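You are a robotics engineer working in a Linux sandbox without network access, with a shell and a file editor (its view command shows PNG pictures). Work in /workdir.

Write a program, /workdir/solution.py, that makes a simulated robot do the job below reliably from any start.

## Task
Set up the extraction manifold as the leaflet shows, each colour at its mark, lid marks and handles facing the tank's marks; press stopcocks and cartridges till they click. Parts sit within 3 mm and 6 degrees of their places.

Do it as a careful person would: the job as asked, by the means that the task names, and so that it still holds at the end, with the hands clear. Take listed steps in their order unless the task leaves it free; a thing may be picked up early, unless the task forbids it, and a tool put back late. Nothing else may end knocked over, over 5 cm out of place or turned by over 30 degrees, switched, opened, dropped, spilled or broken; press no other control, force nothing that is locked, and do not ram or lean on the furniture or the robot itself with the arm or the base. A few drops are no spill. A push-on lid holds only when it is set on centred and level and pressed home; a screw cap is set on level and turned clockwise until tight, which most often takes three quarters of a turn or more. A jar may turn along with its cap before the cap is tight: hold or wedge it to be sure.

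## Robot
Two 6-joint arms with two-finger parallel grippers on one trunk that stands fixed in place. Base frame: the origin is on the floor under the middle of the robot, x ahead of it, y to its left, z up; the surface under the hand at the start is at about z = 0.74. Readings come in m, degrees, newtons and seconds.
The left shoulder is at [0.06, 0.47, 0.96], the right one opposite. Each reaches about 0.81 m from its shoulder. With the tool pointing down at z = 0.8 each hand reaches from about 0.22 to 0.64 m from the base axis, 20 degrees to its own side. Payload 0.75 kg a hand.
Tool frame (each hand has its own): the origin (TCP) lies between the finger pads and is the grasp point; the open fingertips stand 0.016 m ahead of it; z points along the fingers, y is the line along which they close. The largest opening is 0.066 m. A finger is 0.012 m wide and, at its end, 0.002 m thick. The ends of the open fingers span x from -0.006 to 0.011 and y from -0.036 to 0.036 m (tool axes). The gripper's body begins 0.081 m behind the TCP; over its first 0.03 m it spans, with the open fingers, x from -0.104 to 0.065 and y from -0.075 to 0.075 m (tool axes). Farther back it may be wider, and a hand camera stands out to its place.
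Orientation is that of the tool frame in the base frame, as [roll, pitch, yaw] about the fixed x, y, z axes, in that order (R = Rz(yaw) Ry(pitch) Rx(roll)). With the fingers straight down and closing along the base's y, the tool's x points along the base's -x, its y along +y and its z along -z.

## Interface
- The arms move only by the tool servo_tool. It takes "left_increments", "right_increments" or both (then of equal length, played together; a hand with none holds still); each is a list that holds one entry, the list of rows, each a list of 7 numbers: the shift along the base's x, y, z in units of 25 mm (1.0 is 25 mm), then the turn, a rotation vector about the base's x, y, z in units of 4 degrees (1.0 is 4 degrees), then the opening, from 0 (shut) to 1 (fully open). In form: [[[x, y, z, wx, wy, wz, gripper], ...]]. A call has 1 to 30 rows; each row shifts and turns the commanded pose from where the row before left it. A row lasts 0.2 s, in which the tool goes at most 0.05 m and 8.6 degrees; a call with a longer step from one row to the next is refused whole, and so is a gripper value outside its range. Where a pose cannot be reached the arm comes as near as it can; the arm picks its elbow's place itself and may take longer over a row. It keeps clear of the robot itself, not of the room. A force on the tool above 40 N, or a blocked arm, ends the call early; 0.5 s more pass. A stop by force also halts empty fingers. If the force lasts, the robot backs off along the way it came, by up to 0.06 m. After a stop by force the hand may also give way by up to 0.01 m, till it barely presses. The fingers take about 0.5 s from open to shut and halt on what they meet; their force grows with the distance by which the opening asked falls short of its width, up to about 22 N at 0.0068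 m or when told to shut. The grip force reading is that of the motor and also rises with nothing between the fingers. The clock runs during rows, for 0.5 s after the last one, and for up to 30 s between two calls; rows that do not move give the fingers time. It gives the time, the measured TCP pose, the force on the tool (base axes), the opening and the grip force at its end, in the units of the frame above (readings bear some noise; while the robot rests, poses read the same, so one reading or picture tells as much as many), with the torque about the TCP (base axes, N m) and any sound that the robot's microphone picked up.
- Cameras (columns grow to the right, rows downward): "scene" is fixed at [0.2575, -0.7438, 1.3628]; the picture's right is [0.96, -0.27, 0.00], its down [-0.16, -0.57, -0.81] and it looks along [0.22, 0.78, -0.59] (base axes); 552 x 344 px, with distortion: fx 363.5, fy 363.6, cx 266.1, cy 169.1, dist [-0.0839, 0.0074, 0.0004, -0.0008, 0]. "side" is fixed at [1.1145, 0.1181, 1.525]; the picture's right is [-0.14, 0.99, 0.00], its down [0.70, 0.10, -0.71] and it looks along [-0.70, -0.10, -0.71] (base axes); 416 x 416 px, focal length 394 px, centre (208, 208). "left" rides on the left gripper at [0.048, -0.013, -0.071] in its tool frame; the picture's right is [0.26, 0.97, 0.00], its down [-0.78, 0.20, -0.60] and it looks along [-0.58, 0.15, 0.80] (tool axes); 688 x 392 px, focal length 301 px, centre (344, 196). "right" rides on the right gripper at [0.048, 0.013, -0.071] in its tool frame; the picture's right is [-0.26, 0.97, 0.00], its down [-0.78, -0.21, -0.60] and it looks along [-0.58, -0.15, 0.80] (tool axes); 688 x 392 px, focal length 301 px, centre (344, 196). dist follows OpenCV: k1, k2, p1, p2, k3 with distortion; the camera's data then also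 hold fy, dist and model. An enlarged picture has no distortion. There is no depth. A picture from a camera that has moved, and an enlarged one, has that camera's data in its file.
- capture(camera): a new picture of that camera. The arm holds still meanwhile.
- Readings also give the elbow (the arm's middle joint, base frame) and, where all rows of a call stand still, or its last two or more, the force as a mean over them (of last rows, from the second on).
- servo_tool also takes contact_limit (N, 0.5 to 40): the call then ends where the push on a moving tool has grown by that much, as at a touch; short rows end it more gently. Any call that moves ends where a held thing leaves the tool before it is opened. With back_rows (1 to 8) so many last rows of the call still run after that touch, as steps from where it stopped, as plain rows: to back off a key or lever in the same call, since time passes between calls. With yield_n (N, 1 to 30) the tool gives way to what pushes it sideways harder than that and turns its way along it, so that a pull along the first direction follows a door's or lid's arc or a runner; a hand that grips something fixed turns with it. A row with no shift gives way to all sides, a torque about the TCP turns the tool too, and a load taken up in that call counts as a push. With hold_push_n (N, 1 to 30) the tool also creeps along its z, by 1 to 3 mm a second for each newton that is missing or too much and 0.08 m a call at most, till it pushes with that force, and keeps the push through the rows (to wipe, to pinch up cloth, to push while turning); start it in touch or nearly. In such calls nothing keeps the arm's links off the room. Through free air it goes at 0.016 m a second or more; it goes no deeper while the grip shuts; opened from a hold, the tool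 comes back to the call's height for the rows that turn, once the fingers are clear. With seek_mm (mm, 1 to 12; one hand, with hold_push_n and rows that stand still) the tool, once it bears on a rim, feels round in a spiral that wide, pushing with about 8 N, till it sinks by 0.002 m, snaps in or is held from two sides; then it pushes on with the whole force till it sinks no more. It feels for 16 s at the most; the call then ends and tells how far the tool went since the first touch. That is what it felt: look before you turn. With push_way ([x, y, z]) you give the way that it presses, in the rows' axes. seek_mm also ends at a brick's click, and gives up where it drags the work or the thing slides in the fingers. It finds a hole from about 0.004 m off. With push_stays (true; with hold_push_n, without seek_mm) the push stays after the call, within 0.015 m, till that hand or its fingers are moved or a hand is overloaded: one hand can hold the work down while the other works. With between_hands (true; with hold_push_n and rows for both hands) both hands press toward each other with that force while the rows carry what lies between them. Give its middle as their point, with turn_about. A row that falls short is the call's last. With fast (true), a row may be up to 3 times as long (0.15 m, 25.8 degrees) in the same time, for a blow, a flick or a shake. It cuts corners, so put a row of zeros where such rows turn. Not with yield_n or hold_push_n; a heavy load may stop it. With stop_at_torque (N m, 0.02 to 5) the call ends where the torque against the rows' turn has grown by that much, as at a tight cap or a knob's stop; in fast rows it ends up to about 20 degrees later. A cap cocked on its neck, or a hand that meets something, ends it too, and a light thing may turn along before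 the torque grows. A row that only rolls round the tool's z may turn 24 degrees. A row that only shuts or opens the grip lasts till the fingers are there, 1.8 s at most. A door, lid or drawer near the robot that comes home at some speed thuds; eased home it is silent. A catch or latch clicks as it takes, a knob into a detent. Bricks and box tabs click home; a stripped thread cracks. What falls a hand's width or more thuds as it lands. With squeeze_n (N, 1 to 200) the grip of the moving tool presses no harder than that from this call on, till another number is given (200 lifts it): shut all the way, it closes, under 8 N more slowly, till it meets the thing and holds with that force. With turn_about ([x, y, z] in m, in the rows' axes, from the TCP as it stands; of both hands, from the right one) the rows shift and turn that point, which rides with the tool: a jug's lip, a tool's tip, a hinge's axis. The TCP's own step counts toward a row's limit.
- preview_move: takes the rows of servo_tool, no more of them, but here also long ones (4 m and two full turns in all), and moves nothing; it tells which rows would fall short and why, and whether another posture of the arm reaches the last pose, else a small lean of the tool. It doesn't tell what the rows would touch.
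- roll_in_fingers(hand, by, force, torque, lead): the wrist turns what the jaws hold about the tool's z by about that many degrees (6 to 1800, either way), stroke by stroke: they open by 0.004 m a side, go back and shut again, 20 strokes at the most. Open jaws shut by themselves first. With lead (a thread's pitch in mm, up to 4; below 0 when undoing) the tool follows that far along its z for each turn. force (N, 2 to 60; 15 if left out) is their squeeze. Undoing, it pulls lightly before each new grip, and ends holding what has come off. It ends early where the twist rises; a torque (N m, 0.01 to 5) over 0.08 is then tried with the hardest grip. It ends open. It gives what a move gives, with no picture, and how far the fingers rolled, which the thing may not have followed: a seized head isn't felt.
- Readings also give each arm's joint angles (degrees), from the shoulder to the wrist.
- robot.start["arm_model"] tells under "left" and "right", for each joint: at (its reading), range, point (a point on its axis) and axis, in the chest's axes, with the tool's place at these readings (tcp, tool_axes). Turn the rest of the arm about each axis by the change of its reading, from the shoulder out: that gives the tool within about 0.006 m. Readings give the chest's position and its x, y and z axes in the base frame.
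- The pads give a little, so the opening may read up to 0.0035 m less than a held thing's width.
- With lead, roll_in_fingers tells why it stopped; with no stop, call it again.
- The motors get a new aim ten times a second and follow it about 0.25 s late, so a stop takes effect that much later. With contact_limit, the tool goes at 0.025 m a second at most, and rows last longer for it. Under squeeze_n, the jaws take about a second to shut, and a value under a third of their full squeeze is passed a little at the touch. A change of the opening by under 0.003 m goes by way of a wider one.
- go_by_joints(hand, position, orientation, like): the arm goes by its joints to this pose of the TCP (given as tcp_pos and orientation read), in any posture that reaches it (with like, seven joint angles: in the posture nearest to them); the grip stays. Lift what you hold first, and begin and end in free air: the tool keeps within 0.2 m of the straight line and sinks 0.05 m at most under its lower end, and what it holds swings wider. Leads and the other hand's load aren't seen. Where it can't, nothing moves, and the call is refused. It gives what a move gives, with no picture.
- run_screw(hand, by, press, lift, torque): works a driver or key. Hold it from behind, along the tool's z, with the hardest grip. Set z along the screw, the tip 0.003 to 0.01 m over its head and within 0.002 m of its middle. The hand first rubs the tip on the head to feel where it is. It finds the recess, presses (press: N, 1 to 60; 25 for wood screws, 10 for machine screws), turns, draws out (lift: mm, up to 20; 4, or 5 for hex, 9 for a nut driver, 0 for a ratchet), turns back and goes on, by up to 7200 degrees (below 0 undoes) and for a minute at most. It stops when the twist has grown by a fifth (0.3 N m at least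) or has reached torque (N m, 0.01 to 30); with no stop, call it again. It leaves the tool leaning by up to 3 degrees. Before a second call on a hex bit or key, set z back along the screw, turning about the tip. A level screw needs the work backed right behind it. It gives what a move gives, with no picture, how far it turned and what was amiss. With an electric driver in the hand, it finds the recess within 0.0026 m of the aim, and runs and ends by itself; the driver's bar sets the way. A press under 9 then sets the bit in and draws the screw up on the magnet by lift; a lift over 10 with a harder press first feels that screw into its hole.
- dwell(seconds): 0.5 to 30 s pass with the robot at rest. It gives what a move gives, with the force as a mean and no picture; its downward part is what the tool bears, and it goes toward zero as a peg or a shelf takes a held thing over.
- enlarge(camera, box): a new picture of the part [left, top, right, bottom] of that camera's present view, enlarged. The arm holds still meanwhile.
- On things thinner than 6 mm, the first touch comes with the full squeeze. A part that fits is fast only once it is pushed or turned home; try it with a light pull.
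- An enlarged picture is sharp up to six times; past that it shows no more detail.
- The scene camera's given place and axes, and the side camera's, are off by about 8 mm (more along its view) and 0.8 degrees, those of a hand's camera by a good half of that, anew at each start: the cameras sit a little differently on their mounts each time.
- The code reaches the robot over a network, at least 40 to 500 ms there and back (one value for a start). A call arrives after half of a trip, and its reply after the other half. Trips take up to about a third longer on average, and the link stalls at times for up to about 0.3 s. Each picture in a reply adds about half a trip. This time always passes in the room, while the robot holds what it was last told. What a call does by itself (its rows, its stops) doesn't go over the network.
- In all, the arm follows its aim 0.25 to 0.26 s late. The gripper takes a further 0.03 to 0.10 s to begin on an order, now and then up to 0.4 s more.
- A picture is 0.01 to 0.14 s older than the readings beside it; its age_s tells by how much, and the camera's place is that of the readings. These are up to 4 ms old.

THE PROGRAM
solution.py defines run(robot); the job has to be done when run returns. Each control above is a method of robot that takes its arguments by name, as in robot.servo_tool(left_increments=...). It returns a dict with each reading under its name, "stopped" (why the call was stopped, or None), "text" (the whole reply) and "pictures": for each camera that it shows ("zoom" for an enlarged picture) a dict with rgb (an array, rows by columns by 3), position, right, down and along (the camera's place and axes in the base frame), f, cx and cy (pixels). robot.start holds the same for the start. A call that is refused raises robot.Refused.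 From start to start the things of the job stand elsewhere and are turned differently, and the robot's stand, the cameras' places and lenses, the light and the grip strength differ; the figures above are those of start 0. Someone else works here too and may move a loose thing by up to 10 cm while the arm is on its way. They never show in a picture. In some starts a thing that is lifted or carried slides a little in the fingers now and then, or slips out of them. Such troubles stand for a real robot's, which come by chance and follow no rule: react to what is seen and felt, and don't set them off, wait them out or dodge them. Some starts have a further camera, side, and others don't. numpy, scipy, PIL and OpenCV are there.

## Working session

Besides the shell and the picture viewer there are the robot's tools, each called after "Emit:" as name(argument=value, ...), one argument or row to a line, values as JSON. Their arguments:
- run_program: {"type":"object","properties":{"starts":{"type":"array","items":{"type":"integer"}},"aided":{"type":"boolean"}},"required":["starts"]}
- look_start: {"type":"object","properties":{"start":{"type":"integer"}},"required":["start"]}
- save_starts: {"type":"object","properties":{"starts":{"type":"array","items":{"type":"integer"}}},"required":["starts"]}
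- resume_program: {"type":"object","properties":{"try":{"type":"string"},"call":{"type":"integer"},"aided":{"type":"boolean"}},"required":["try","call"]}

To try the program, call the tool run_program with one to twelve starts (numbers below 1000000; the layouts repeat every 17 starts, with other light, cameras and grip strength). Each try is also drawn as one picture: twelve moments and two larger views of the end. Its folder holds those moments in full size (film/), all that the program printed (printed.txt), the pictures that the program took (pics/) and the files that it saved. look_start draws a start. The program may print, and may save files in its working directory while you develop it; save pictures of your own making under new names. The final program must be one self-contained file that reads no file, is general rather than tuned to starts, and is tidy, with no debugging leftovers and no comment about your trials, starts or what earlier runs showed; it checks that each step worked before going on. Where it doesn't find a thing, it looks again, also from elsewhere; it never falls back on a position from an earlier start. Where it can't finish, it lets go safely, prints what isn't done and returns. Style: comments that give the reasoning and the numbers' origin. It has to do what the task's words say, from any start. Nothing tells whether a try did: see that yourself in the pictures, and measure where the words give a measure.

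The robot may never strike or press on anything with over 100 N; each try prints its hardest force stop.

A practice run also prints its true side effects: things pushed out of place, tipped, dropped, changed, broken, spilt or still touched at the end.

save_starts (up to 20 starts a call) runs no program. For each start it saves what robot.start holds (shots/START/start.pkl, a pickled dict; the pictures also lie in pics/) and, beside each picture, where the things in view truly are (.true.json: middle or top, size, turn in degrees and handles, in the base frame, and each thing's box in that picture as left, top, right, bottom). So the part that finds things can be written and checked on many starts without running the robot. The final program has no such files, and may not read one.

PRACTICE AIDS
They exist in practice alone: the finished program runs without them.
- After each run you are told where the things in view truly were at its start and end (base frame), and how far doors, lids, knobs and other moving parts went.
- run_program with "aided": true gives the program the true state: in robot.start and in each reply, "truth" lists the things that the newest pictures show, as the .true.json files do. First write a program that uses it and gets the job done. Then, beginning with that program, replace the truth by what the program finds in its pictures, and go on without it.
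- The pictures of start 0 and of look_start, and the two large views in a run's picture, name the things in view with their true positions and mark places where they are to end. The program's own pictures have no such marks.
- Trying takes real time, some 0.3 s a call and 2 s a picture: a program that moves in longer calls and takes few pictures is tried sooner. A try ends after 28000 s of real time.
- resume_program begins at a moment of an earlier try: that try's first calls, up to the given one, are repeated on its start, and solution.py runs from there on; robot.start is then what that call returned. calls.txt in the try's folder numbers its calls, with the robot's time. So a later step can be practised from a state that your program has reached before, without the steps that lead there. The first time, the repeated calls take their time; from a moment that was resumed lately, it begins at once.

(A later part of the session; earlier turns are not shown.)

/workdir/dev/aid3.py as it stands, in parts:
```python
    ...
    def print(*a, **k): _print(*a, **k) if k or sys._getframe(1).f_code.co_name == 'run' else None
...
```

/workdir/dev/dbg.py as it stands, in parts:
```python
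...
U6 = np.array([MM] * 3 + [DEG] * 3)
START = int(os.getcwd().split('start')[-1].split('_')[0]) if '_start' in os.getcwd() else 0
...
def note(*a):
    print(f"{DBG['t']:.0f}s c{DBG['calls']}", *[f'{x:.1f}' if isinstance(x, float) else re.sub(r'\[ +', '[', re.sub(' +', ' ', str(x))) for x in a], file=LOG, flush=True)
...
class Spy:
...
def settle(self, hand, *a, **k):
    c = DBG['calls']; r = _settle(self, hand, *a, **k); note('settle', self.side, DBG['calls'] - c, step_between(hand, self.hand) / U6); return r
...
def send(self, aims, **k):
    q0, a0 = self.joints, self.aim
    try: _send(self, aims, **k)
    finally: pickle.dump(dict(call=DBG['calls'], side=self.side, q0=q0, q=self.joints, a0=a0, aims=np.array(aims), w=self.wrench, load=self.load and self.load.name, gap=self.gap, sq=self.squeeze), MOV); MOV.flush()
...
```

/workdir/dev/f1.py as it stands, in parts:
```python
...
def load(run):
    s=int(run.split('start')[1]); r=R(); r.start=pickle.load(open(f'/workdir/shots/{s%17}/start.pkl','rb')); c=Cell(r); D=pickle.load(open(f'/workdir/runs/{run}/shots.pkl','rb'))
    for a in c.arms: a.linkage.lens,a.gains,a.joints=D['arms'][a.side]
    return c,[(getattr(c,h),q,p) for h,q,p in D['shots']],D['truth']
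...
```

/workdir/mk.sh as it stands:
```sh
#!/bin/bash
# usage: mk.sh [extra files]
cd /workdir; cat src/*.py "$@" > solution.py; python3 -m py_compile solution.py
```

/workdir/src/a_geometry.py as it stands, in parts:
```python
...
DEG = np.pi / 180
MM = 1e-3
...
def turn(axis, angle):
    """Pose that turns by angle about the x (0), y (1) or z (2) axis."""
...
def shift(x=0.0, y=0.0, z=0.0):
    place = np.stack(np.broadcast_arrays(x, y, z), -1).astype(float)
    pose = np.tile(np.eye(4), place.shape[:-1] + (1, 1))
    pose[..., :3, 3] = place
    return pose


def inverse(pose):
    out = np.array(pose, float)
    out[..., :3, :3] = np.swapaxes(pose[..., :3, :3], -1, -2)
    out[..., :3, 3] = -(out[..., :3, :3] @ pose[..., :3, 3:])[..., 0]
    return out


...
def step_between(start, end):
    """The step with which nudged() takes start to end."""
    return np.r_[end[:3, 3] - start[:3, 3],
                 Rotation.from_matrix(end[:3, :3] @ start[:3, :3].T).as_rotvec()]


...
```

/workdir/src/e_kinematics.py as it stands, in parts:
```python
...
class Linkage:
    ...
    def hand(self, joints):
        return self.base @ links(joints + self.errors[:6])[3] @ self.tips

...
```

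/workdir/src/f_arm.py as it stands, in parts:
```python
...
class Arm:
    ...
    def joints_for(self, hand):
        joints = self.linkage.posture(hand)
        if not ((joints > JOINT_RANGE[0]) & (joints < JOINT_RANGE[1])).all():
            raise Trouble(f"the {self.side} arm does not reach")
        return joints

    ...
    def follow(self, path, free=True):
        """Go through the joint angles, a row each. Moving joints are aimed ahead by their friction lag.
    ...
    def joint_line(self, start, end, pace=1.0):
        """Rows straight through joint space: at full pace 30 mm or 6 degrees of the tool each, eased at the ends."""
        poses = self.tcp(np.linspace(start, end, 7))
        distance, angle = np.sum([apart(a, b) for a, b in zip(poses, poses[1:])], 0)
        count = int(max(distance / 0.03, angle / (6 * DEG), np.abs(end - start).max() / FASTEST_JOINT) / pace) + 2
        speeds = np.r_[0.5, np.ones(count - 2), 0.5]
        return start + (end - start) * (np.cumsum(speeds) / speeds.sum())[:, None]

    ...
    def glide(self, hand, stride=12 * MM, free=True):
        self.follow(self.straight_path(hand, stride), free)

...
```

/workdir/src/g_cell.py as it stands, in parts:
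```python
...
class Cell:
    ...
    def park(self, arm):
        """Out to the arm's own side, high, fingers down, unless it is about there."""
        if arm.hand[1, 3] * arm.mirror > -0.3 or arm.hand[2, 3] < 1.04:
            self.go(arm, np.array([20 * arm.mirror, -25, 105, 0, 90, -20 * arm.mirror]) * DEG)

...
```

Emit:
run_program(
  starts=[0,1,2,3],
)

```text
start 0: the program ran to its end; ended at 83 s after 59 calls; force stops 0; side effects: none; picture: runs/019_start0/film.png
truly, at the start (base frame, m): glass manifold tank middle [0.476, 0.067, 0.795], turned 8.0 degrees; white tube rack middle [0.509, 0.307, 0.793], turned -89.0 degrees; manifold lid middle [0.607, 0.3, 0.768], turned -90.0 degrees; red collection tube middle [0.45, 0.274, 0.789], turned -90.0 degrees; yellow collection tube middle [0.45, 0.378, 0.789], turned -90.0 degrees; green collection tube middle [0.45, 0.222, 0.789], turned -90.0 degrees; blue collection tube middle [0.45, 0.326, 0.789], turned -90.0 degrees; red stopcock middle [0.699, -0.186, 0.75], turned 176.0 degrees; red extraction cartridge middle [0.529, -0.051, 0.749], turned -178.0 degrees; yellow stopcock middle [0.381, -0.149, 0.75], turned -25.0 degrees; yellow extraction cartridge middle [0.485, -0.075, 0.749], turned -47.0 degrees; green stopcock middle [0.692, -0.292, 0.75], turned 136.0 degrees; green extraction cartridge middle [0.684, -0.257, 0.749], turned -88.0 degrees; blue stopcock middle [0.43, -0.364, 0.75], turned 57.0 degrees; blue extraction cartridge middle [0.62, -0.134, 0.749], turned -179.0 degrees; manifold tube board middle [0.525, 0.3, 0.756], turned -90.0 degrees
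truly, at the end (base frame, m): glass manifold tank middle [0.476, 0.067, 0.795], turned 8.0 degrees; white tube rack middle [0.509, 0.307, 0.793], turned -89.0 degrees; manifold lid middle [0.607, 0.3, 0.768], turned -90.0 degrees; red collection tube middle [0.45, 0.274, 0.789], turned -90.0 degrees; yellow collection tube middle [0.45, 0.378, 0.789], turned -90.0 degrees; green collection tube middle [0.45, 0.222, 0.789], turned -90.0 degrees; blue collection tube middle [0.45, 0.326, 0.789], turned -90.0 degrees; red stopcock middle [0.699, -0.186, 0.75], turned 176.0 degrees; red extraction cartridge middle [0.529, -0.051, 0.749], turned -178.0 degrees; yellow stopcock middle [0.381, -0.149, 0.75], turned -25.0 degrees; yellow extraction cartridge middle [0.485, -0.075, 0.749], turned -47.0 degrees; green stopcock middle [0.692, -0.292, 0.75], turned 136.0 degrees; green extraction cartridge middle [0.684, -0.257, 0.749], turned -88.0 degrees; blue stopcock middle [0.43, -0.364, 0.75], turned 57.0 degrees; blue extraction cartridge middle [0.62, -0.134, 0.749], turned -179.0 degrees; manifold tube board middle [0.525, 0.3, 0.756], turned -90.0 degrees

start 1: the program ran to its end; ended at 78 s after 56 calls; force stops 0; side effects: none; picture: runs/019_start1/film.png
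truly, at the start (base frame, m): glass manifold tank middle [0.475, -0.016, 0.795], turned -77.0 degrees; white tube rack middle [0.425, 0.3, 0.793], turned -90.0 degrees; manifold lid middle [0.507, 0.3, 0.768], turned -90.0 degrees; red collection tube middle [0.35, 0.274, 0.789], turned -90.0 degrees; yellow collection tube middle [0.35, 0.378, 0.789], turned -90.0 degrees; green collection tube middle [0.35, 0.222, 0.789], turned -90.0 degrees; blue collection tube middle [0.35, 0.326, 0.789], turned -90.0 degrees; red stopcock middle [0.298, -0.365, 0.75], turned -105.0 degrees; red extraction cartridge middle [0.55, -0.309, 0.749], turned 164.0 degrees; yellow stopcock middle [0.612, -0.103, 0.75], turned 145.0 degrees; yellow extraction cartridge middle [0.496, -0.404, 0.756], turned -162.0 degrees; green stopcock middle [0.454, -0.275, 0.757], turned 96.0 degrees; green extraction cartridge middle [0.319, -0.084, 0.749], turned 146.0 degrees; blue stopcock middle [0.259, -0.334, 0.75], turned -126.0 degrees; blue extraction cartridge middle [0.339, 0.013, 0.749], turned -162.0 degrees; manifold tube board middle [0.425, 0.3, 0.756], turned -90.0 degrees
truly, at the end (base frame, m): glass manifold tank middle [0.475, -0.016, 0.795], turned -77.0 degrees; white tube rack middle [0.425, 0.3, 0.793], turned -90.0 degrees; manifold lid middle [0.507, 0.3, 0.768], turned -90.0 degrees; red collection tube middle [0.35, 0.274, 0.789], turned -90.0 degrees; yellow collection tube middle [0.35, 0.378, 0.789], turned -90.0 degrees; green collection tube middle [0.35, 0.222, 0.789], turned -90.0 degrees; blue collection tube middle [0.35, 0.326, 0.789], turned -90.0 degrees; red stopcock middle [0.298, -0.365, 0.75], turned -105.0 degrees; red extraction cartridge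 middle [0.55, -0.309, 0.749], turned 164.0 degrees; yellow stopcock middle [0.612, -0.103, 0.75], turned 145.0 degrees; yellow extraction cartridge middle [0.496, -0.404, 0.756], turned -162.0 degrees; green stopcock middle [0.454, -0.275, 0.757], turned 96.0 degrees; green extraction cartridge middle [0.319, -0.084, 0.749], turned 146.0 degrees; blue stopcock middle [0.259, -0.334, 0.75], turned -126.0 degrees; blue extraction cartridge middle [0.339, 0.013, 0.749], turned -162.0 degrees; extraction manifold leaflet middle [0.742, -0.016, 0.873], turned -88.0 degrees

start 2: the program ran to its end; ended at 120 s after 44 calls; force stops 0; side effects: none; picture: runs/019_start2/film.png
truly, at the start (base frame, m): glass manifold tank middle [0.51, -0.06, 0.795], turned -94.0 degrees; white tube rack middle [0.326, 0.319, 0.79], turned -86.0 degrees; manifold lid middle [0.557, 0.25, 0.768], turned -90.0 degrees; red collection tube middle [0.4, 0.224, 0.789], turned -90.0 degrees; yellow collection tube middle [0.4, 0.328, 0.789], turned -90.0 degrees; green collection tube middle [0.4, 0.172, 0.789], turned -90.0 degrees; blue collection tube middle [0.4, 0.276, 0.789], turned -90.0 degrees; red stopcock middle [0.297, -0.219, 0.75], turned -119.0 degrees; red extraction cartridge middle [0.607, -0.314, 0.749], turned -1.0 degrees; yellow stopcock middle [0.419, -0.061, 0.75], turned 61.0 degrees; yellow extraction cartridge middle [0.49, -0.267, 0.757], turned 126.0 degrees; green stopcock middle [0.295, -0.36, 0.75], turned -62.0 degrees; green extraction cartridge middle [0.582, -0.361, 0.752], turned -92.0 degrees; blue stopcock middle [0.603, -0.041, 0.75], turned -159.0 degrees; blue extraction cartridge middle [0.326, -0.299, 0.749], turned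 45.0 degrees; manifold cartridge board middle [0.476, -0.352, 0.759], turned -92.0 degrees
truly, at the end (base frame, m): glass manifold tank middle [0.51, -0.06, 0.795], turned -94.0 degrees; white tube rack middle [0.326, 0.319, 0.79], turned -86.0 degrees; manifold lid middle [0.557, 0.25, 0.768], turned -90.0 degrees; red collection tube middle [0.4, 0.224, 0.789], turned -90.0 degrees; yellow collection tube middle [0.4, 0.328, 0.789], turned -90.0 degrees; green collection tube middle [0.4, 0.172, 0.789], turned -90.0 degrees; blue collection tube middle [0.4, 0.276, 0.789], turned -90.0 degrees; red stopcock middle [0.297, -0.219, 0.75], turned -119.0 degrees; red extraction cartridge middle [0.607, -0.314, 0.749], turned -1.0 degrees; yellow stopcock middle [0.419, -0.061, 0.75], turned 61.0 degrees; yellow extraction cartridge middle [0.49, -0.267, 0.757], turned 126.0 degrees; green stopcock middle [0.295, -0.36, 0.75], turned -62.0 degrees; green extraction cartridge middle [0.582, -0.361, 0.752], turned -92.0 degrees; blue stopcock middle [0.603, -0.041, 0.75], turned -159.0 degrees; blue extraction cartridge middle [0.326, -0.299, 0.749], turned 45.0 degrees; manifold tube board middle [0.475, 0.25, 0.756], turned -90.0 degrees

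start 3: the program ran to its end; ended at 128 s after 41 calls; force stops 0; side effects: none; picture: runs/019_start3/film.png
truly, at the start (base frame, m): glass manifold tank middle [0.57, -0.05, 0.795], turned -90.0 degrees; white tube rack middle [0.449, 0.02, 0.789], turned -79.0 degrees; manifold lid middle [0.607, 0.25, 0.768], turned -90.0 degrees; red collection tube middle [0.45, 0.224, 0.789], turned -90.0 degrees; yellow collection tube middle [0.45, 0.328, 0.789], turned -90.0 degrees; green collection tube middle [0.45, 0.172, 0.789], turned -90.0 degrees; blue collection tube middle [0.45, 0.276, 0.789], turned -90.0 degrees; red stopcock middle [0.52, -0.48, 0.75], turned -11.0 degrees; red extraction cartridge middle [0.69, -0.156, 0.749], turned -166.0 degrees; yellow stopcock middle [0.568, -0.507, 0.75], turned -51.0 degrees; yellow extraction cartridge middle [0.407, -0.305, 0.749], turned -133.0 degrees; green stopcock middle [0.639, -0.453, 0.75], turned -90.0 degrees; green extraction cartridge middle [0.606, -0.249, 0.756], turned 27.0 degrees; blue stopcock middle [0.628, -0.388, 0.747], turned 138.0 degrees; blue extraction cartridge middle [0.426, -0.438, 0.749], turned -169.0 degrees; manifold tube board middle [0.525, 0.25, 0.756], turned -90.0 degrees
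truly, at the end (base frame, m): glass manifold tank middle [0.57, -0.05, 0.795], turned -90.0 degrees; white tube rack middle [0.449, 0.02, 0.789], turned -79.0 degrees; manifold lid middle [0.607, 0.25, 0.768], turned -90.0 degrees; red collection tube middle [0.45, 0.224, 0.789], turned -90.0 degrees; yellow collection tube middle [0.45, 0.328, 0.789], turned -90.0 degrees; green collection tube middle [0.45, 0.172, 0.789], turned -90.0 degrees; blue collection tube middle [0.45, 0.276, 0.789], turned -90.0 degrees; red stopcock middle [0.52, -0.48, 0.75], turned -11.0 degrees; red extraction cartridge middle [0.69, -0.156, 0.749], turned -166.0 degrees; yellow stopcock middle [0.568, -0.507, 0.75], turned -51.0 degrees; yellow extraction cartridge middle [0.407, -0.305, 0.749], turned -133.0 degrees; green stopcock middle [0.639, -0.453, 0.75], turned -90.0 degrees; green extraction cartridge middle [0.606, -0.249, 0.756], turned 27.0 degrees; blue stopcock middle [0.628, -0.388, 0.747], turned 138.0 degrees; blue extraction cartridge middle [0.426, -0.438, 0.749], turned -169.0 degrees; manifold tube board middle [0.525, 0.25, 0.756], turned -90.0 degrees
```

```bash
cd /workdir/dev; cat > x3.py <<'E'
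import pickle,numpy as np,glob,sys
np.set_printoptions(precision=2,suppress=True,linewidth=180)
for f in sorted(glob.glob(f'../runs/{sys.argv[1]}_start*/x.pkl')):
    q0,out=pickle.load(open(f,'rb')); print(f,np.degrees(q0))
    for n in dict.fromkeys(x[0] for x in out):
        e=np.array([x[1] for x in out if x[0]==n]); p=np.array([x[2] for x in out if x[0]==n])
        print(n,*(['mean',e.mean(0)] if 'pulse' not in n else []),'sd',e.std(0),'cart sd',p.std(0))
E
python3 x3.py 019
```

```text
../runs/019_start0/x.pkl [51.35 38.1  54.17 -1.17 47.75  1.82]
pulse 0 sd [0.01 0.03 0.07 0.05 0.08 0.04] cart sd [0.06 0.09 0.07 0.04 0.03 0.02]
pulse 0.001 sd [0.01 0.03 0.07 0.05 0.07 0.05] cart sd [0.17 0.09 0.07 0.03 0.06 0.03]
pulse 0.05 sd [0.01 0.03 0.08 0.05 0.07 0.04] cart sd [0.1  0.15 0.13 0.05 0.02 0.02]
pulse 0.2 sd [0.   0.02 0.07 0.01 0.26 0.01] cart sd [0.39 0.47 0.41 0.17 0.14 0.  ]
pulse 0.5 sd [0.02 0.05 0.13 0.15 0.43 0.1 ] cart sd [0.62 0.86 0.87 0.32 0.24 0.05]
../runs/019_start1/x.pkl [51.48 29.64 79.95 -7.07 10.49  7.7 ]
pulse 0 sd [0.   0.02 0.04 0.01 0.02 0.01] cart sd [0.09 0.08 0.05 0.   0.   0.  ]
pulse 0.001 sd [0.01 0.01 0.03 0.01 0.02 0.02] cart sd [0.05 0.09 0.05 0.   0.   0.  ]
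pulse 0.05 sd [0.01 0.01 0.03 0.14 0.08 0.17] cart sd [0.09 0.07 0.09 0.05 0.07 0.04]
pulse 0.2 sd [0.01 0.02 0.05 0.55 0.25 0.42] cart sd [0.42 0.43 0.94 0.25 0.27 0.08]
pulse 0.5 sd [0.02 0.03 0.06 1.53 0.24 1.43] cart sd [1.   0.8  0.87 0.19 0.29 0.22]
../runs/019_start2/x.pkl [51.35 38.1  54.17 -1.17 47.75  1.82]
ramp1 1 mean [-0.01  0.59  0.06  0.03 -0.16 -0.07] sd [0.01 0.29 0.17 0.23 0.19 0.11] cart sd [0.4  0.51 2.45 0.11 0.32 0.08]
back1 1 mean [ 0.    0.09 -0.05 -0.1   0.5   0.02] sd [0.03 0.14 0.15 0.18 0.43 0.12] cart sd [0.58 0.56 1.48 0.19 0.28 0.05]
ramp1 -1 mean [-0.03 -0.61 -0.14  0.16  0.01 -0.04] sd [0.01 0.32 0.04 0.09 0.07 0.08] cart sd [0.31 0.36 3.54 0.28 0.12 0.05]
back1 -1 mean [ 0.03 -0.19  0.15 -0.08 -0.35  0.07] sd [0.01 0.13 0.05 0.27 0.15 0.06] cart sd [0.19 0.75 1.39 0.3  0.15 0.04]
ramp5 1 mean [ 0.02  0.65 -0.02 -0.14  0.    0.11] sd [0.   0.15 0.08 0.01 0.27 0.01] cart sd [0.54 0.67 1.59 0.25 0.21 0.  ]
back5 1 mean [-0.    0.04 -0.02 -0.06  0.28 -0.01] sd [0.01 0.07 0.09 0.05 0.1  0.07] cart sd [0.47 0.36 0.47 0.11 0.09 0.05]
ramp5 -1 mean [-0.01 -0.63 -0.12  0.04  0.22  0.03] sd [0.02 0.29 0.09 0.11 0.12 0.09] cart sd [0.18 0.19 3.09 0.29 0.17 0.05]
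back5 -1 mean [-0.01 -0.08  0.16  0.13 -0.48 -0.1 ] sd [0.01 0.02 0.04 0.11 0.23 0.07] cart sd [0.14 0.61 0.56 0.2  0.09 0.05]
ramp26 1 mean [-0.02  0.45  0.37 -0.06  0.18 -0.04] sd [0.01 0.09 0.06 0.17 0.56 0.07] cart sd [0.99 1.17 1.29 0.42 0.33 0.06]
back26 1 mean [-0.01  0.08 -0.53 -0.    0.08 -0.01] sd [0.01 0.03 0.28 0.19 0.24 0.05] cart sd [0.89 0.47 1.66 0.1  0.3  0.03]
ramp26 -1 mean [ 0.   -0.26 -0.16  0.07  0.01  0.  ] sd [0.02 0.14 0.13 0.08 0.44 0.05] cart sd [0.73 0.97 0.73 0.31 0.18 0.03]
back26 -1 mean [ 0.02 -0.2   0.4  -0.04 -0.27  0.01] sd [0.01 0.07 0.04 0.15 0.44 0.08] cart sd [0.88 0.85 0.9  0.26 0.31 0.06]
../runs/019_start3/x.pkl [51.48 29.64 79.95 -7.07 10.49  7.7 ]
ramp1 1 mean [ 0.    0.69  0.1   0.28 -0.12 -0.34] sd [0.01 0.21 0.04 2.3  0.16 2.14] cart sd [1.14 1.03 2.74 0.31 0.35 0.29]
back1 1 mean [ 0.01  0.06 -0.01  0.33  0.05 -0.33] sd [0.02 0.02 0.04 0.47 0.18 0.44] cart sd [0.52 0.14 0.23 0.11 0.12 0.06]
ramp1 -1 mean [ 0.02 -0.85  0.01 -0.57 -0.13  0.83] sd [0.02 0.04 0.08 1.22 0.06 1.06] cart sd [0.79 0.6  0.79 0.22 0.23 0.16]
back1 -1 mean [-0.02 -0.01 -0.09  0.23  0.19 -0.45] sd [0.   0.05 0.04 1.13 0.2  1.27] cart sd [0.67 0.33 0.93 0.2  0.1  0.24]
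ramp5 1 mean [-0.02  0.88 -0.01 -0.23 -0.17  0.33] sd [0.01 0.08 0.05 0.42 0.11 0.33] cart sd [0.35 0.14 1.51 0.09 0.25 0.05]
back5 1 mean [ 0.01  0.05 -0.07 -0.79  0.24  0.78] sd [0.01 0.02 0.04 0.57 0.24 0.5 ] cart sd [0.35 0.24 0.62 0.11 0.23 0.08]
ramp5 -1 mean [ 0.01 -0.86  0.03 -0.81  0.08  0.79] sd [0.   0.11 0.05 0.4  0.37 0.34] cart sd [0.55 0.58 0.32 0.1  0.29 0.11]
back5 -1 mean [ 0.01 -0.04 -0.02  0.89 -0.23 -1.01] sd [0.   0.03 0.02 1.3  0.23 1.17] cart sd [0.97 0.09 0.67 0.09 0.31 0.13]
ramp26 1 mean [-0.    0.54  0.07 -0.71  0.34  0.58] sd [0.01 0.09 0.03 2.32 0.11 2.35] cart sd [1.31 1.12 0.69 0.18 0.14 0.42]
back26 1 mean [ 0.02  0.02 -0.04  1.04 -0.07 -1.08] sd [0.01 0.03 0.04 0.71 0.26 0.9 ] cart sd [0.38 0.5  0.83 0.23 0.15 0.21]
ramp26 -1 mean [ 0.   -0.38 -0.08 -0.42 -0.11  0.7 ] sd [0.01 0.07 0.04 1.86 0.22 1.71] cart sd [1.17 0.39 1.57 0.06 0.42 0.22]
back26 -1 mean [-0.   -0.1   0.04 -0.33 -0.12  0.2 ] sd [0.02 0.01 0.07 2.26 0.33 2.15] cart sd [1.43 0.47 1.17 0.24 0.39 0.29]
```

```bash
cd /workdir; cat > dev/x4.py <<'E'
def run(robot):
    robot = Spy(robot); cell = Cell(robot); arm = cell.right; rng = np.random.default_rng(START); out = []
    cell.left.glide(shift(0, .1, .1) @ cell.left.hand); cell.park(cell.left); arm.glide(shift(z=.08) @ arm.hand)
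    H = shift(.48, .05, .98) @ turn(2, 50 * DEG) @ turn(1, (180 - 40) * DEG)
    q0 = arm.joints_for(H); arm.follow(arm.joint_line(arm.joints, q0)); arm.settle(H)
    S = arm.linkage.shoulder @ turn(2, q0[0])
    def about(a): return S @ turn(1, a * DEG) @ inverse(S)
    def do(name, aims, **k):
        a = arm.joints; h = arm.hand; aim = arm.aim
        try: arm.send(aims, **k)
        except Trouble as e: note(name, e)
        out.append((name, (arm.joints - a) / DEG, step_between(h, arm.hand) / U6))
        pickle.dump((q0, out), open('x.pkl', 'wb'))
    if START == 0:
        for amp in (1, 3, 6):
            for k in range(8): do(f'pulse z{amp}', [shift(z=amp * MM * (-1) ** k) @ arm.aim, arm.aim])
        for amp in (.2, .5):
            for k in range(8): do(f'pulse roll{amp}', [arm.aim @ turn(2, amp * DEG * (-1) ** k), arm.aim])
    if START == 1:
        for kw in (dict(fast=True), dict(contact_limit=40), dict(stop_at_torque=5), dict(yield_n=30)):
            for k in range(8): do(f'pulse {kw}', [about(.5 * (-1) ** k) @ arm.aim, arm.aim], **kw)
E
./mk.sh dev/dbg.py dev/x4.py
```

```text
(no output)
```

Emit:
run_program(
  starts=[0,1],
)

```text
start 0: the program ran to its end; ended at 70 s after 49 calls; force stops 0; side effects: none; picture: runs/020_start0/film.png
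truly, at the start (base frame, m): glass manifold tank middle [0.476, 0.067, 0.795], turned 8.0 degrees; white tube rack middle [0.509, 0.307, 0.793], turned -89.0 degrees; manifold lid middle [0.607, 0.3, 0.768], turned -90.0 degrees; red collection tube middle [0.45, 0.274, 0.789], turned -90.0 degrees; yellow collection tube middle [0.45, 0.378, 0.789], turned -90.0 degrees; green collection tube middle [0.45, 0.222, 0.789], turned -90.0 degrees; blue collection tube middle [0.45, 0.326, 0.789], turned -90.0 degrees; red stopcock middle [0.699, -0.186, 0.75], turned 176.0 degrees; red extraction cartridge middle [0.529, -0.051, 0.749], turned -178.0 degrees; yellow stopcock middle [0.381, -0.149, 0.75], turned -25.0 degrees; yellow extraction cartridge middle [0.485, -0.075, 0.749], turned -47.0 degrees; green stopcock middle [0.692, -0.292, 0.75], turned 136.0 degrees; green extraction cartridge middle [0.684, -0.257, 0.749], turned -88.0 degrees; blue stopcock middle [0.43, -0.364, 0.75], turned 57.0 degrees; blue extraction cartridge middle [0.62, -0.134, 0.749], turned -179.0 degrees; manifold tube board middle [0.525, 0.3, 0.756], turned -90.0 degrees
truly, at the end (base frame, m): glass manifold tank middle [0.476, 0.067, 0.795], turned 8.0 degrees; white tube rack middle [0.509, 0.307, 0.793], turned -89.0 degrees; manifold lid middle [0.607, 0.3, 0.768], turned -90.0 degrees; red collection tube middle [0.45, 0.274, 0.789], turned -90.0 degrees; yellow collection tube middle [0.45, 0.378, 0.789], turned -90.0 degrees; green collection tube middle [0.45, 0.222, 0.789], turned -90.0 degrees; blue collection tube middle [0.45, 0.326, 0.789], turned -90.0 degrees; red stopcock middle [0.699, -0.186, 0.75], turned 176.0 degrees; red extraction cartridge middle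 [0.529, -0.051, 0.749], turned -178.0 degrees; yellow stopcock middle [0.381, -0.149, 0.75], turned -25.0 degrees; yellow extraction cartridge middle [0.485, -0.075, 0.749], turned -47.0 degrees; green stopcock middle [0.692, -0.292, 0.75], turned 136.0 degrees; green extraction cartridge middle [0.684, -0.257, 0.749], turned -88.0 degrees; blue stopcock middle [0.43, -0.364, 0.75], turned 57.0 degrees; blue extraction cartridge middle [0.62, -0.134, 0.749], turned -179.0 degrees; manifold tube board middle [0.525, 0.3, 0.756], turned -90.0 degrees

start 1: the program ran to its end; ended at 57 s after 39 calls; force stops 0; side effects: none; picture: runs/020_start1/film.png
truly, at the start (base frame, m): glass manifold tank middle [0.475, -0.016, 0.795], turned -77.0 degrees; white tube rack middle [0.425, 0.3, 0.793], turned -90.0 degrees; manifold lid middle [0.507, 0.3, 0.768], turned -90.0 degrees; red collection tube middle [0.35, 0.274, 0.789], turned -90.0 degrees; yellow collection tube middle [0.35, 0.378, 0.789], turned -90.0 degrees; green collection tube middle [0.35, 0.222, 0.789], turned -90.0 degrees; blue collection tube middle [0.35, 0.326, 0.789], turned -90.0 degrees; red stopcock middle [0.298, -0.365, 0.75], turned -105.0 degrees; red extraction cartridge middle [0.55, -0.309, 0.749], turned 164.0 degrees; yellow stopcock middle [0.612, -0.103, 0.75], turned 145.0 degrees; yellow extraction cartridge middle [0.496, -0.404, 0.756], turned -162.0 degrees; green stopcock middle [0.454, -0.275, 0.757], turned 96.0 degrees; green extraction cartridge middle [0.319, -0.084, 0.749], turned 146.0 degrees; blue stopcock middle [0.259, -0.334, 0.75], turned -126.0 degrees; blue extraction cartridge middle [0.339, 0.013, 0.749], turned -162.0 degrees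; manifold tube board middle [0.425, 0.3, 0.756], turned -90.0 degrees
truly, at the end (base frame, m): glass manifold tank middle [0.475, -0.016, 0.795], turned -77.0 degrees; white tube rack middle [0.425, 0.3, 0.793], turned -90.0 degrees; manifold lid middle [0.507, 0.3, 0.768], turned -90.0 degrees; red collection tube middle [0.35, 0.274, 0.789], turned -90.0 degrees; yellow collection tube middle [0.35, 0.378, 0.789], turned -90.0 degrees; green collection tube middle [0.35, 0.222, 0.789], turned -90.0 degrees; blue collection tube middle [0.35, 0.326, 0.789], turned -90.0 degrees; red stopcock middle [0.298, -0.365, 0.75], turned -105.0 degrees; red extraction cartridge middle [0.55, -0.309, 0.749], turned 164.0 degrees; yellow stopcock middle [0.612, -0.103, 0.75], turned 145.0 degrees; yellow extraction cartridge middle [0.496, -0.404, 0.756], turned -162.0 degrees; green stopcock middle [0.454, -0.275, 0.757], turned 96.0 degrees; green extraction cartridge middle [0.319, -0.084, 0.749], turned 146.0 degrees; blue stopcock middle [0.259, -0.334, 0.75], turned -126.0 degrees; blue extraction cartridge middle [0.339, 0.013, 0.749], turned -162.0 degrees; extraction manifold leaflet middle [0.742, -0.016, 0.873], turned -88.0 degrees
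```

```bash
cd /workdir/dev; python3 x3.py 020; cat ../runs/020_start1/log.txt | head -20; python3 -c "
import pickle,numpy as np
np.set_printoptions(precision=2,suppress=True,linewidth=180)
q,o=pickle.load(open('../runs/019_start0/x.pkl','rb'))
c=np.cumsum([x[1] for x in o],0)
for x,y in list(zip(o,c))[28:]: print(x[0],y)
"
```

```text
../runs/020_start0/x.pkl [51.35 38.1  54.17 -1.17 47.75  1.82]
pulse z1 sd [0.01 0.03 0.1  0.06 0.11 0.05] cart sd [0.03 0.06 0.22 0.03 0.03 0.02]
pulse z3 sd [0.   0.03 0.07 0.01 0.16 0.01] cart sd [0.27 0.36 0.31 0.11 0.09 0.  ]
pulse z6 sd [0.02 0.04 0.37 0.02 0.19 0.03] cart sd [0.38 0.68 2.71 0.19 0.16 0.  ]
pulse roll0.2 sd [0.01 0.03 0.08 0.01 0.08 0.01] cart sd [0.11 0.07 0.08 0.02 0.02 0.  ]
pulse roll0.5 sd [0.02 0.03 0.07 0.12 0.16 0.21] cart sd [0.37 0.31 0.24 0.13 0.21 0.16]
../runs/020_start1/x.pkl [51.35 38.1  54.17 -1.17 47.75  1.82]
pulse {'fast': True} sd [0.03 0.04 0.08 0.08 0.24 0.08] cart sd [0.24 0.64 0.61 0.2  0.13 0.03]
pulse {'contact_limit': 40} sd [0.02 0.04 0.06 0.08 0.26 0.08] cart sd [0.53 0.73 0.58 0.21 0.16 0.05]
pulse {'stop_at_torque': 5} sd [0.02 0.05 0.1  0.15 0.27 0.07] cart sd [0.41 0.65 0.5  0.21 0.18 0.03]
pulse {'yield_n': 30} sd [0.02 0.03 0.06 0.14 0.25 0.05] cart sd [0.63 0.56 0.51 0.2  0.18 0.02]
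18s c7 settle right 4 [-0.5 -0.6 -0.2 0. 0.1 -0. ]
pulse 0.05 [ 0.06 -0.02 -0.65  0.18  0.46  0.06]
pulse 0.05 [ 0.06 -0.01 -0.65  0.18  0.46  0.06]
pulse 0.2 [ 0.06 -0.01 -0.67  0.18  0.38  0.06]
pulse 0.2 [ 0.06  0.04 -0.79  0.18  0.55  0.07]
pulse 0.2 [ 0.06  0.01 -0.71  0.18  0.29  0.07]
pulse 0.2 [ 0.06  0.02 -0.75  0.19  0.63  0.06]
pulse 0.2 [ 0.06  0.01 -0.71  0.18  0.29  0.07]
pulse 0.2 [ 0.06  0.02 -0.73  0.19  0.61  0.06]
pulse 0.2 [ 0.06  0.01 -0.71  0.18  0.4   0.07]
pulse 0.2 [ 0.06  0.02 -0.75  0.19  0.53  0.06]
pulse 0.2 [ 0.06 -0.02 -0.59  0.17  0.21  0.08]
pulse 0.2 [ 0.06 -0.02 -0.63  0.19  0.55  0.07]
pulse 0.5 [ 0.07  0.01 -0.64  0.18  0.42  0.07]
pulse 0.5 [ 0.06  0.   -0.61  0.45 -0.01  0.11]
pulse 0.5 [ 0.03 -0.05 -0.49  0.57  0.22 -0.07]
pulse 0.5 [ 0.05 -0.09 -0.24  0.4  -0.18  0.07]
pulse 0.5 [ 0.05  0.01 -0.45  0.19  0.34  0.06]
pulse 0.5 [ 0.04 -0.01 -0.41  0.18 -0.08  0.06]
pulse 0.5 [ 0.06  0.04 -0.54  0.24  0.59  0.1 ]
pulse 0.5 [ 0.08 -0.04 -0.38  0.2  -0.08  0.15]
pulse 0.5 [ 0.03 -0.04 -0.39  0.39  0.23 -0.02]
pulse 0.5 [ 0.06  0.   -0.5   0.22  0.09  0.11]
```

```bash
cd /workdir; cat > dev/x4.py <<'E'
def run(robot):
    robot = Spy(robot); cell = Cell(robot); arm = cell.right; rng = np.random.default_rng(START); out = []
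    cell.left.glide(shift(0, .1, .1) @ cell.left.hand); cell.park(cell.left); arm.glide(shift(z=.08) @ arm.hand)
    H = shift(.48, .05, .98) @ turn(2, 50 * DEG) @ turn(1, (180 - 40) * DEG)
    q0 = arm.joints_for(H); arm.follow(arm.joint_line(arm.joints, q0)); arm.settle(H)
    R = turn(2, q0[0])[:3, :3]; A = arm.aim; H = arm.hand
    def at(*v): return shift(*R @ np.array(v) * MM) @ A
    def do(name, aims, **k):
        arm.send(aims, **k)
        note(name, 'aim', (arm.aim[:3, 3] - A[:3, 3]) @ R / MM, 'tip', (arm.hand[:3, 3] - H[:3, 3]) @ R / MM, 'q', np.round((arm.joints - q0) / DEG * 100).astype(int))
    if START == 0:
        for k in range(24):
            o = rng.uniform(-2, 2, 3) * (k > 9)
            do('c', [at(*o + [0, 8, 22])] * 3 + [at(*o + [0, 0, 22 * s]) for s in (1, .8, .6, .4, .25, .1, 0, 0)])
    if START == 1:
        for k in range(8): do('r.2', [arm.aim @ turn(2, .2 * DEG)])
        A = arm.aim
        for k in range(10): do('t', [at(0, k * .7, 0)])
        for k in range(12): do('r', [at(k * .7, 6.3, 0)])
        for k in range(14): do('z', [at(7.7, 6.3, -k * 1.5)])
E
./mk.sh dev/dbg.py dev/x4.py
```

```text
(no output)
```

Emit:
run_program(
  starts=[0,1],
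)

```text
start 0: the program ran to its end; ended at 94 s after 33 calls; force stops 0; side effects: none; picture: runs/021_start0/film.png
truly, at the start (base frame, m): glass manifold tank middle [0.476, 0.067, 0.795], turned 8.0 degrees; white tube rack middle [0.509, 0.307, 0.793], turned -89.0 degrees; manifold lid middle [0.607, 0.3, 0.768], turned -90.0 degrees; red collection tube middle [0.45, 0.274, 0.789], turned -90.0 degrees; yellow collection tube middle [0.45, 0.378, 0.789], turned -90.0 degrees; green collection tube middle [0.45, 0.222, 0.789], turned -90.0 degrees; blue collection tube middle [0.45, 0.326, 0.789], turned -90.0 degrees; red stopcock middle [0.699, -0.186, 0.75], turned 176.0 degrees; red extraction cartridge middle [0.529, -0.051, 0.749], turned -178.0 degrees; yellow stopcock middle [0.381, -0.149, 0.75], turned -25.0 degrees; yellow extraction cartridge middle [0.485, -0.075, 0.749], turned -47.0 degrees; green stopcock middle [0.692, -0.292, 0.75], turned 136.0 degrees; green extraction cartridge middle [0.684, -0.257, 0.749], turned -88.0 degrees; blue stopcock middle [0.43, -0.364, 0.75], turned 57.0 degrees; blue extraction cartridge middle [0.62, -0.134, 0.749], turned -179.0 degrees; manifold tube board middle [0.525, 0.3, 0.756], turned -90.0 degrees
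truly, at the end (base frame, m): glass manifold tank middle [0.476, 0.067, 0.795], turned 8.0 degrees; white tube rack middle [0.509, 0.307, 0.793], turned -89.0 degrees; manifold lid middle [0.607, 0.3, 0.768], turned -90.0 degrees; red collection tube middle [0.45, 0.274, 0.789], turned -90.0 degrees; yellow collection tube middle [0.45, 0.378, 0.789], turned -90.0 degrees; green collection tube middle [0.45, 0.222, 0.789], turned -90.0 degrees; blue collection tube middle [0.45, 0.326, 0.789], turned -90.0 degrees; red stopcock middle [0.699, -0.186, 0.75], turned 176.0 degrees; red extraction cartridge middle [0.529, -0.051, 0.749], turned -178.0 degrees; yellow stopcock middle [0.381, -0.149, 0.75], turned -25.0 degrees; yellow extraction cartridge middle [0.485, -0.075, 0.749], turned -47.0 degrees; green stopcock middle [0.692, -0.292, 0.75], turned 136.0 degrees; green extraction cartridge middle [0.684, -0.257, 0.749], turned -88.0 degrees; blue stopcock middle [0.43, -0.364, 0.75], turned 57.0 degrees; blue extraction cartridge middle [0.62, -0.134, 0.749], turned -179.0 degrees; manifold tube board middle [0.525, 0.3, 0.756], turned -90.0 degrees

start 1: the program ran to its end; ended at 64 s after 52 calls; force stops 0; side effects: none; picture: runs/021_start1/film.png
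truly, at the start (base frame, m): glass manifold tank middle [0.475, -0.016, 0.795], turned -77.0 degrees; white tube rack middle [0.425, 0.3, 0.793], turned -90.0 degrees; manifold lid middle [0.507, 0.3, 0.768], turned -90.0 degrees; red collection tube middle [0.35, 0.274, 0.789], turned -90.0 degrees; yellow collection tube middle [0.35, 0.378, 0.789], turned -90.0 degrees; green collection tube middle [0.35, 0.222, 0.789], turned -90.0 degrees; blue collection tube middle [0.35, 0.326, 0.789], turned -90.0 degrees; red stopcock middle [0.298, -0.365, 0.75], turned -105.0 degrees; red extraction cartridge middle [0.55, -0.309, 0.749], turned 164.0 degrees; yellow stopcock middle [0.612, -0.103, 0.75], turned 145.0 degrees; yellow extraction cartridge middle [0.496, -0.404, 0.756], turned -162.0 degrees; green stopcock middle [0.454, -0.275, 0.757], turned 96.0 degrees; green extraction cartridge middle [0.319, -0.084, 0.749], turned 146.0 degrees; blue stopcock middle [0.259, -0.334, 0.75], turned -126.0 degrees; blue extraction cartridge middle [0.339, 0.013, 0.749], turned -162.0 degrees; manifold tube board middle [0.425, 0.3, 0.756], turned -90.0 degrees
truly, at the end (base frame, m): glass manifold tank middle [0.475, -0.016, 0.795], turned -77.0 degrees; white tube rack middle [0.425, 0.3, 0.793], turned -90.0 degrees; manifold lid middle [0.507, 0.3, 0.768], turned -90.0 degrees; red collection tube middle [0.35, 0.274, 0.789], turned -90.0 degrees; yellow collection tube middle [0.35, 0.378, 0.789], turned -90.0 degrees; green collection tube middle [0.35, 0.222, 0.789], turned -90.0 degrees; blue collection tube middle [0.35, 0.326, 0.789], turned -90.0 degrees; red stopcock middle [0.298, -0.365, 0.75], turned -105.0 degrees; red extraction cartridge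 middle [0.55, -0.309, 0.749], turned 164.0 degrees; yellow stopcock middle [0.612, -0.103, 0.75], turned 145.0 degrees; yellow extraction cartridge middle [0.496, -0.404, 0.756], turned -162.0 degrees; green stopcock middle [0.454, -0.275, 0.757], turned 96.0 degrees; green extraction cartridge middle [0.319, -0.084, 0.749], turned 146.0 degrees; blue stopcock middle [0.259, -0.334, 0.75], turned -126.0 degrees; blue extraction cartridge middle [0.339, 0.013, 0.749], turned -162.0 degrees; extraction manifold leaflet middle [0.742, -0.016, 0.873], turned -88.0 degrees
```

```bash
cd /workdir; cat runs/021_start*/log.txt | cut -d' ' -f3-
```

```text
settle right 5 [-0.1 0.5 0.2 0.3 0. -0. ]
c aim [0. 0. 0.] tip [0.8 3.4 2.6] q [31 -3 -31 3 -6 29]
c aim [0. 0. 0.] tip [1.2 3.5 3.2] q [33 1 -46 2 -6 30]
c aim [0. 0. 0.] tip [0.6 3.5 1.9] q [32 -8 -9 2 -23 31]
c aim [0. 0. 0.] tip [1.2 3.3 3.6] q [30 -2 -48 4 0 27]
c aim [0. 0. 0.] tip [0.9 3.5 3.6] q [32 -9 -35 2 -6 30]
c aim [0. 0. 0.] tip [0.9 3.3 3.2] q [31 -9 -27 3 -13 28]
c aim [0. 0. 0.] tip [1. 3.5 4.1] q [33 -8 -48 2 5 31]
c aim [0. 0. 0.] tip [0.7 3.5 3.2] q [32 -13 -21 2 -16 30]
c aim [0. 0. 0.] tip [1.1 3.6 4.5] q [34 -13 -40 1 -7 32]
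c aim [0. 0. 0.] tip [1. 3.7 4.4] q [34 -14 -35 0 -10 33]
c aim [0.8 -0.4 -1.5] tip [1.6 3.3 4.5] q [31 -14 -29 2 -37 29]
c aim [0.9 0.1 -0.8] tip [2. 3.5 6.4] q [29 -5 -80 18 5 16]
c aim [-0.1 1.6 1.7] tip [0.9 5. 5.1] q [49 -9 -63 -12 23 52]
c aim [-0.6 0.3 -0.7] tip [0.5 3.8 1.5] q [36 -11 4 -1 -33 35]
c aim [0.4 -0.6 -0.4] tip [0.8 2.6 4. ] q [23 -19 -19 10 -22 18]
c aim [1.6 -1.1 0.5] tip [2.2 3.1 9.6] q [24 -15 -115 22 30 9]
c aim [-1.7 1.3 1.1] tip [-1.1 4.7 -0.5] q [45 -20 42 -7 -21 47]
c aim [-1. 1.5 -1.8] tip [-0.4 4.9 -0.4] q [47 -25 61 -12 -66 52]
c aim [-0.7 -1.4 -0.2] tip [0.2 2.3 2.7] q [19 -21 -1 14 -18 13]
c aim [1.2 -1.1 -1.8] tip [1.7 3.3 6.7] q [26 -21 -53 19 -16 13]
c aim [-0.4 -1.2 -1.6] tip [0.3 2.5 2.1] q [21 -25 21 11 -47 16]
c aim [0.3 -0.8 0.7] tip [1.1 3.1 6.9] q [25 -22 -65 22 17 10]
c aim [-1.2 1.8 -0.5] tip [-0.4 5.4 1.4] q [53 -28 31 -16 -33 59]
c aim [-1.6 0.5 1.7] tip [-1.2 4.4 0.4] q [42 -33 51 -6 -28 44]
settle right 5 [0.2 0.1 0.6 0.2 0.2 0.1]
r.2 aim [0. 0. 0.] tip [-0. 0. 0.2] q [-12 3 -21 47 17 -26]
r.2 aim [0. 0. 0.] tip [0.5 -0.6 0.6] q [-7 8 -33 3 15 31]
r.2 aim [0. 0. 0.] tip [0.5 -0.6 0.6] q [-7 8 -33 3 15 31]
r.2 aim [0. 0. 0.] tip [0.5 -0.6 0.6] q [-7 8 -33 3 15 31]
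r.2 aim [0. 0. 0.] tip [0.3 -0.6 0.5] q [-6 4 -24 -1 10 72]
r.2 aim [0. 0. 0.] tip [0.3 -0.6 0.6] q [-6 4 -26 -1 12 72]
r.2 aim [0. 0. 0.] tip [0.3 -0.5 0.6] q [-6 2 -22 1 9 117]
r.2 aim [0. 0. 0.] tip [0.3 -0.5 0.6] q [-6 2 -22 1 9 117]
t aim [0. 0. 0.] tip [0.3 -0.5 0.5] q [-6 2 -20 1 7 117]
t aim [-0. 0.7 0. ] tip [0.2 -0.4 0.5] q [-5 0 -17 0 6 119]
t aim [0. 1.4 0. ] tip [-0.1 -0.3 0.4] q [-7 -1 -18 12 17 124]
t aim [-0. 2.1 0. ] tip [-0.1 -0.3 0.4] q [-7 -1 -18 12 17 124]
t aim [0. 2.8 0. ] tip [-0.1 -0.5 0.5] q [-6 -1 -19 3 19 139]
t aim [-0. 3.5 0. ] tip [-0.2 -0.4 0.6] q [-5 -3 -18 2 19 140]
t aim [0. 4.2 0. ] tip [-0.3 0.2 0.8] q [2 -7 -14 -4 20 149]
t aim [-0. 4.9 0. ] tip [-0.2 0.9 0.8] q [9 -5 -18 -11 22 159]
t aim [0. 5.6 0. ] tip [-0.2 2. 0.8] q [24 -3 -21 -37 24 189]
t aim [-0. 6.3 0. ] tip [-0.3 2.1 0.8] q [25 -5 -18 -38 23 190]
r aim [-0. 6.3 0. ] tip [-0.2 2.1 0.9] q [26 -3 -24 -38 26 191]
r aim [0.7 6.3 0. ] tip [-0.2 2.3 1. ] q [27 -2 -26 -39 29 192]
r aim [1.4 6.3 0. ] tip [-0.5 2.4 0.7] q [28 -4 -21 -40 36 194]
r aim [2.1 6.3 0. ] tip [0.3 2.3 3.7] q [29 0 -78 -40 68 193]
r aim [2.8 6.3 0. ] tip [0.4 2.4 3.9] q [29 -5 -69 -42 54 194]
r aim [3.5 6.3 0. ] tip [1.2 2.5 5.4] q [31 16 -135 -42 99 194]
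r aim [4.2 6.3 0. ] tip [1.8 2.6 5.7] q [32 25 -153 -43 97 196]
r aim [4.9 6.3 0. ] tip [2.5 2.7 4.8] q [32 46 -173 -44 97 197]
r aim [5.6 6.3 0. ] tip [2.6 2.8 4.9] q [29 48 -178 -28 99 184]
r aim [6.3 6.3 0. ] tip [4.2 2.9 4.7] q [35 104 -277 -44 154 197]
r aim [7. 6.3 0. ] tip [4.4 2.9 4.9] q [31 100 -270 -29 139 185]
r aim [7.7 6.3 0. ] tip [4.9 3.1 4.9] q [33 115 -296 -30 151 186]
z aim [7.7 6.3 0. ] tip [5. 3.1 5. ] q [33 117 -302 -30 155 187]
z aim [7.7 6.3 -1.5] tip [5.4 3.2 3.9] q [34 138 -322 -30 164 188]
z aim [7.7 6.3 -3. ] tip [6.4 3.2 4.4] q [34 142 -324 -33 132 189]
z aim [7.7 6.3 -4.5] tip [7.3 3.4 4.8] q [36 152 -341 -36 119 193]
z aim [7.7 6.3 -6. ] tip [7.7 3.5 3.9] q [34 145 -303 -24 67 183]
z aim [7.7 6.3 -7.5] tip [7.6 3.6 2.1] q [35 151 -285 -24 52 184]
z aim [7.7 6.3 -9. ] tip [7.6 3.7 0. ] q [39 153 -248 -37 14 204]
z aim [7.7 6.3 -10.5] tip [8. 3.8 -0.1] q [39 156 -247 -38 0 205]
z aim [7.7 6.3 -12. ] tip [7.6 3.9 -3.4] q [38 156 -189 -29 -49 191]
z aim [7.7 6.3 -13.5] tip [7.4 3.8 -5. ] q [37 152 -150 -29 -83 192]
z aim [7.7 6.3 -15. ] tip [7.3 3.9 -6.2] q [38 159 -143 -29 -86 193]
z aim [7.7 6.3 -16.5] tip [7.5 4. -7.3] q [39 159 -119 -31 -121 195]
z aim [7.7 6.3 -18. ] tip [8. 3.9 -8. ] q [38 165 -111 -32 -144 195]
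z aim [7.7 6.3 -19.5] tip [7.5 4.1 -11.4] q [40 172 -69 -33 -175 199]
```

```bash
cd /workdir; for s in 5 7 8 9 11 13 16; do grep -H TROUBLE runs/017_start$s/log.txt | grep -v "sit right\|does not click\|None\|nowhere" | sed 's/runs.017_start//; s/.log.txt:[0-9]*s//' | cut -c1-170; done
```

```text
5 c777 TROUBLE the lid does not go in
5 c911 TROUBLE the red stopcock does not go in
5 c966 TROUBLE the left arm does not reach
5 c1036 TROUBLE the green stopcock is not where it was thought to be
7 c553 TROUBLE the left arm was stopped: stopped in row 3 (left hand): the held thing left the tool; the commanded pose is now the measured one
7 c627 TROUBLE the fingers missed the green stopcock
7 c764 TROUBLE the red cartridge is not where it was thought to be
7 c897 TROUBLE the yellow cartridge does not go in
7 c989 TROUBLE the yellow cartridge does not go in
7 c1090 TROUBLE the green cartridge does not go in
8 c237 TROUBLE the tank is not where it was
8 c369 TROUBLE the rack does not go in
8 c727 TROUBLE the left arm was stopped: stopped in row 2 (left hand): the force on the tool passed its limit at 40 N (the readings are from after the stop); the commande
8 c753 TROUBLE the red stopcock has slipped out
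8 c826 TROUBLE the yellow stopcock is not where it was thought to be
8 c989 TROUBLE the green stopcock is not where it was thought to be
9 c513 TROUBLE the fingers missed the green stopcock
9 c519 TROUBLE the green stopcock is not where it was thought to be
9 c887 TROUBLE the green cartridge does not go in
9 c966 TROUBLE the green cartridge does not go in
11 c346 TROUBLE the left arm does not reach
11 c350 TROUBLE there is no way to take the lid to its place
11 c353 TROUBLE there is no way to take the lid to its place
11 c362 TROUBLE there is no way to take the lid to its place
11 c365 TROUBLE there is no way to take the lid to its place
11 c496 TROUBLE the lid does not go in
11 c673 TROUBLE the fingers missed the yellow stopcock
11 c679 TROUBLE the yellow stopcock is not where it was thought to be
11 c1062 TROUBLE the right arm does not reach
13 c147 TROUBLE the left arm was stopped: stopped in row 9 (left hand): the held thing left the tool; the commanded pose is now the measured one
13 c389 TROUBLE the green tube is not in its place
16 c275 TROUBLE the green tube is not in its place
16 c297 TROUBLE the green tube is not where it was thought to be
16 c311 TROUBLE there is no way to take the green tube to its place
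16 c316 TROUBLE the green tube is not where it was thought to be
16 c337 TROUBLE the green tube is not where it was thought to be
16 c351 TROUBLE there is no way to take the green tube to its place
16 c395 TROUBLE there is no way to take the green tube to its place
16 c397 TROUBLE there is no way to take the green tube to its place
16 c407 TROUBLE the green tube is not where it was thought to be
16 c420 TROUBLE there is no way to take the green tube to its place
16 c425 TROUBLE the green tube is not where it was thought to be
16 c433 TROUBLE the green tube is not where it was thought to be
```

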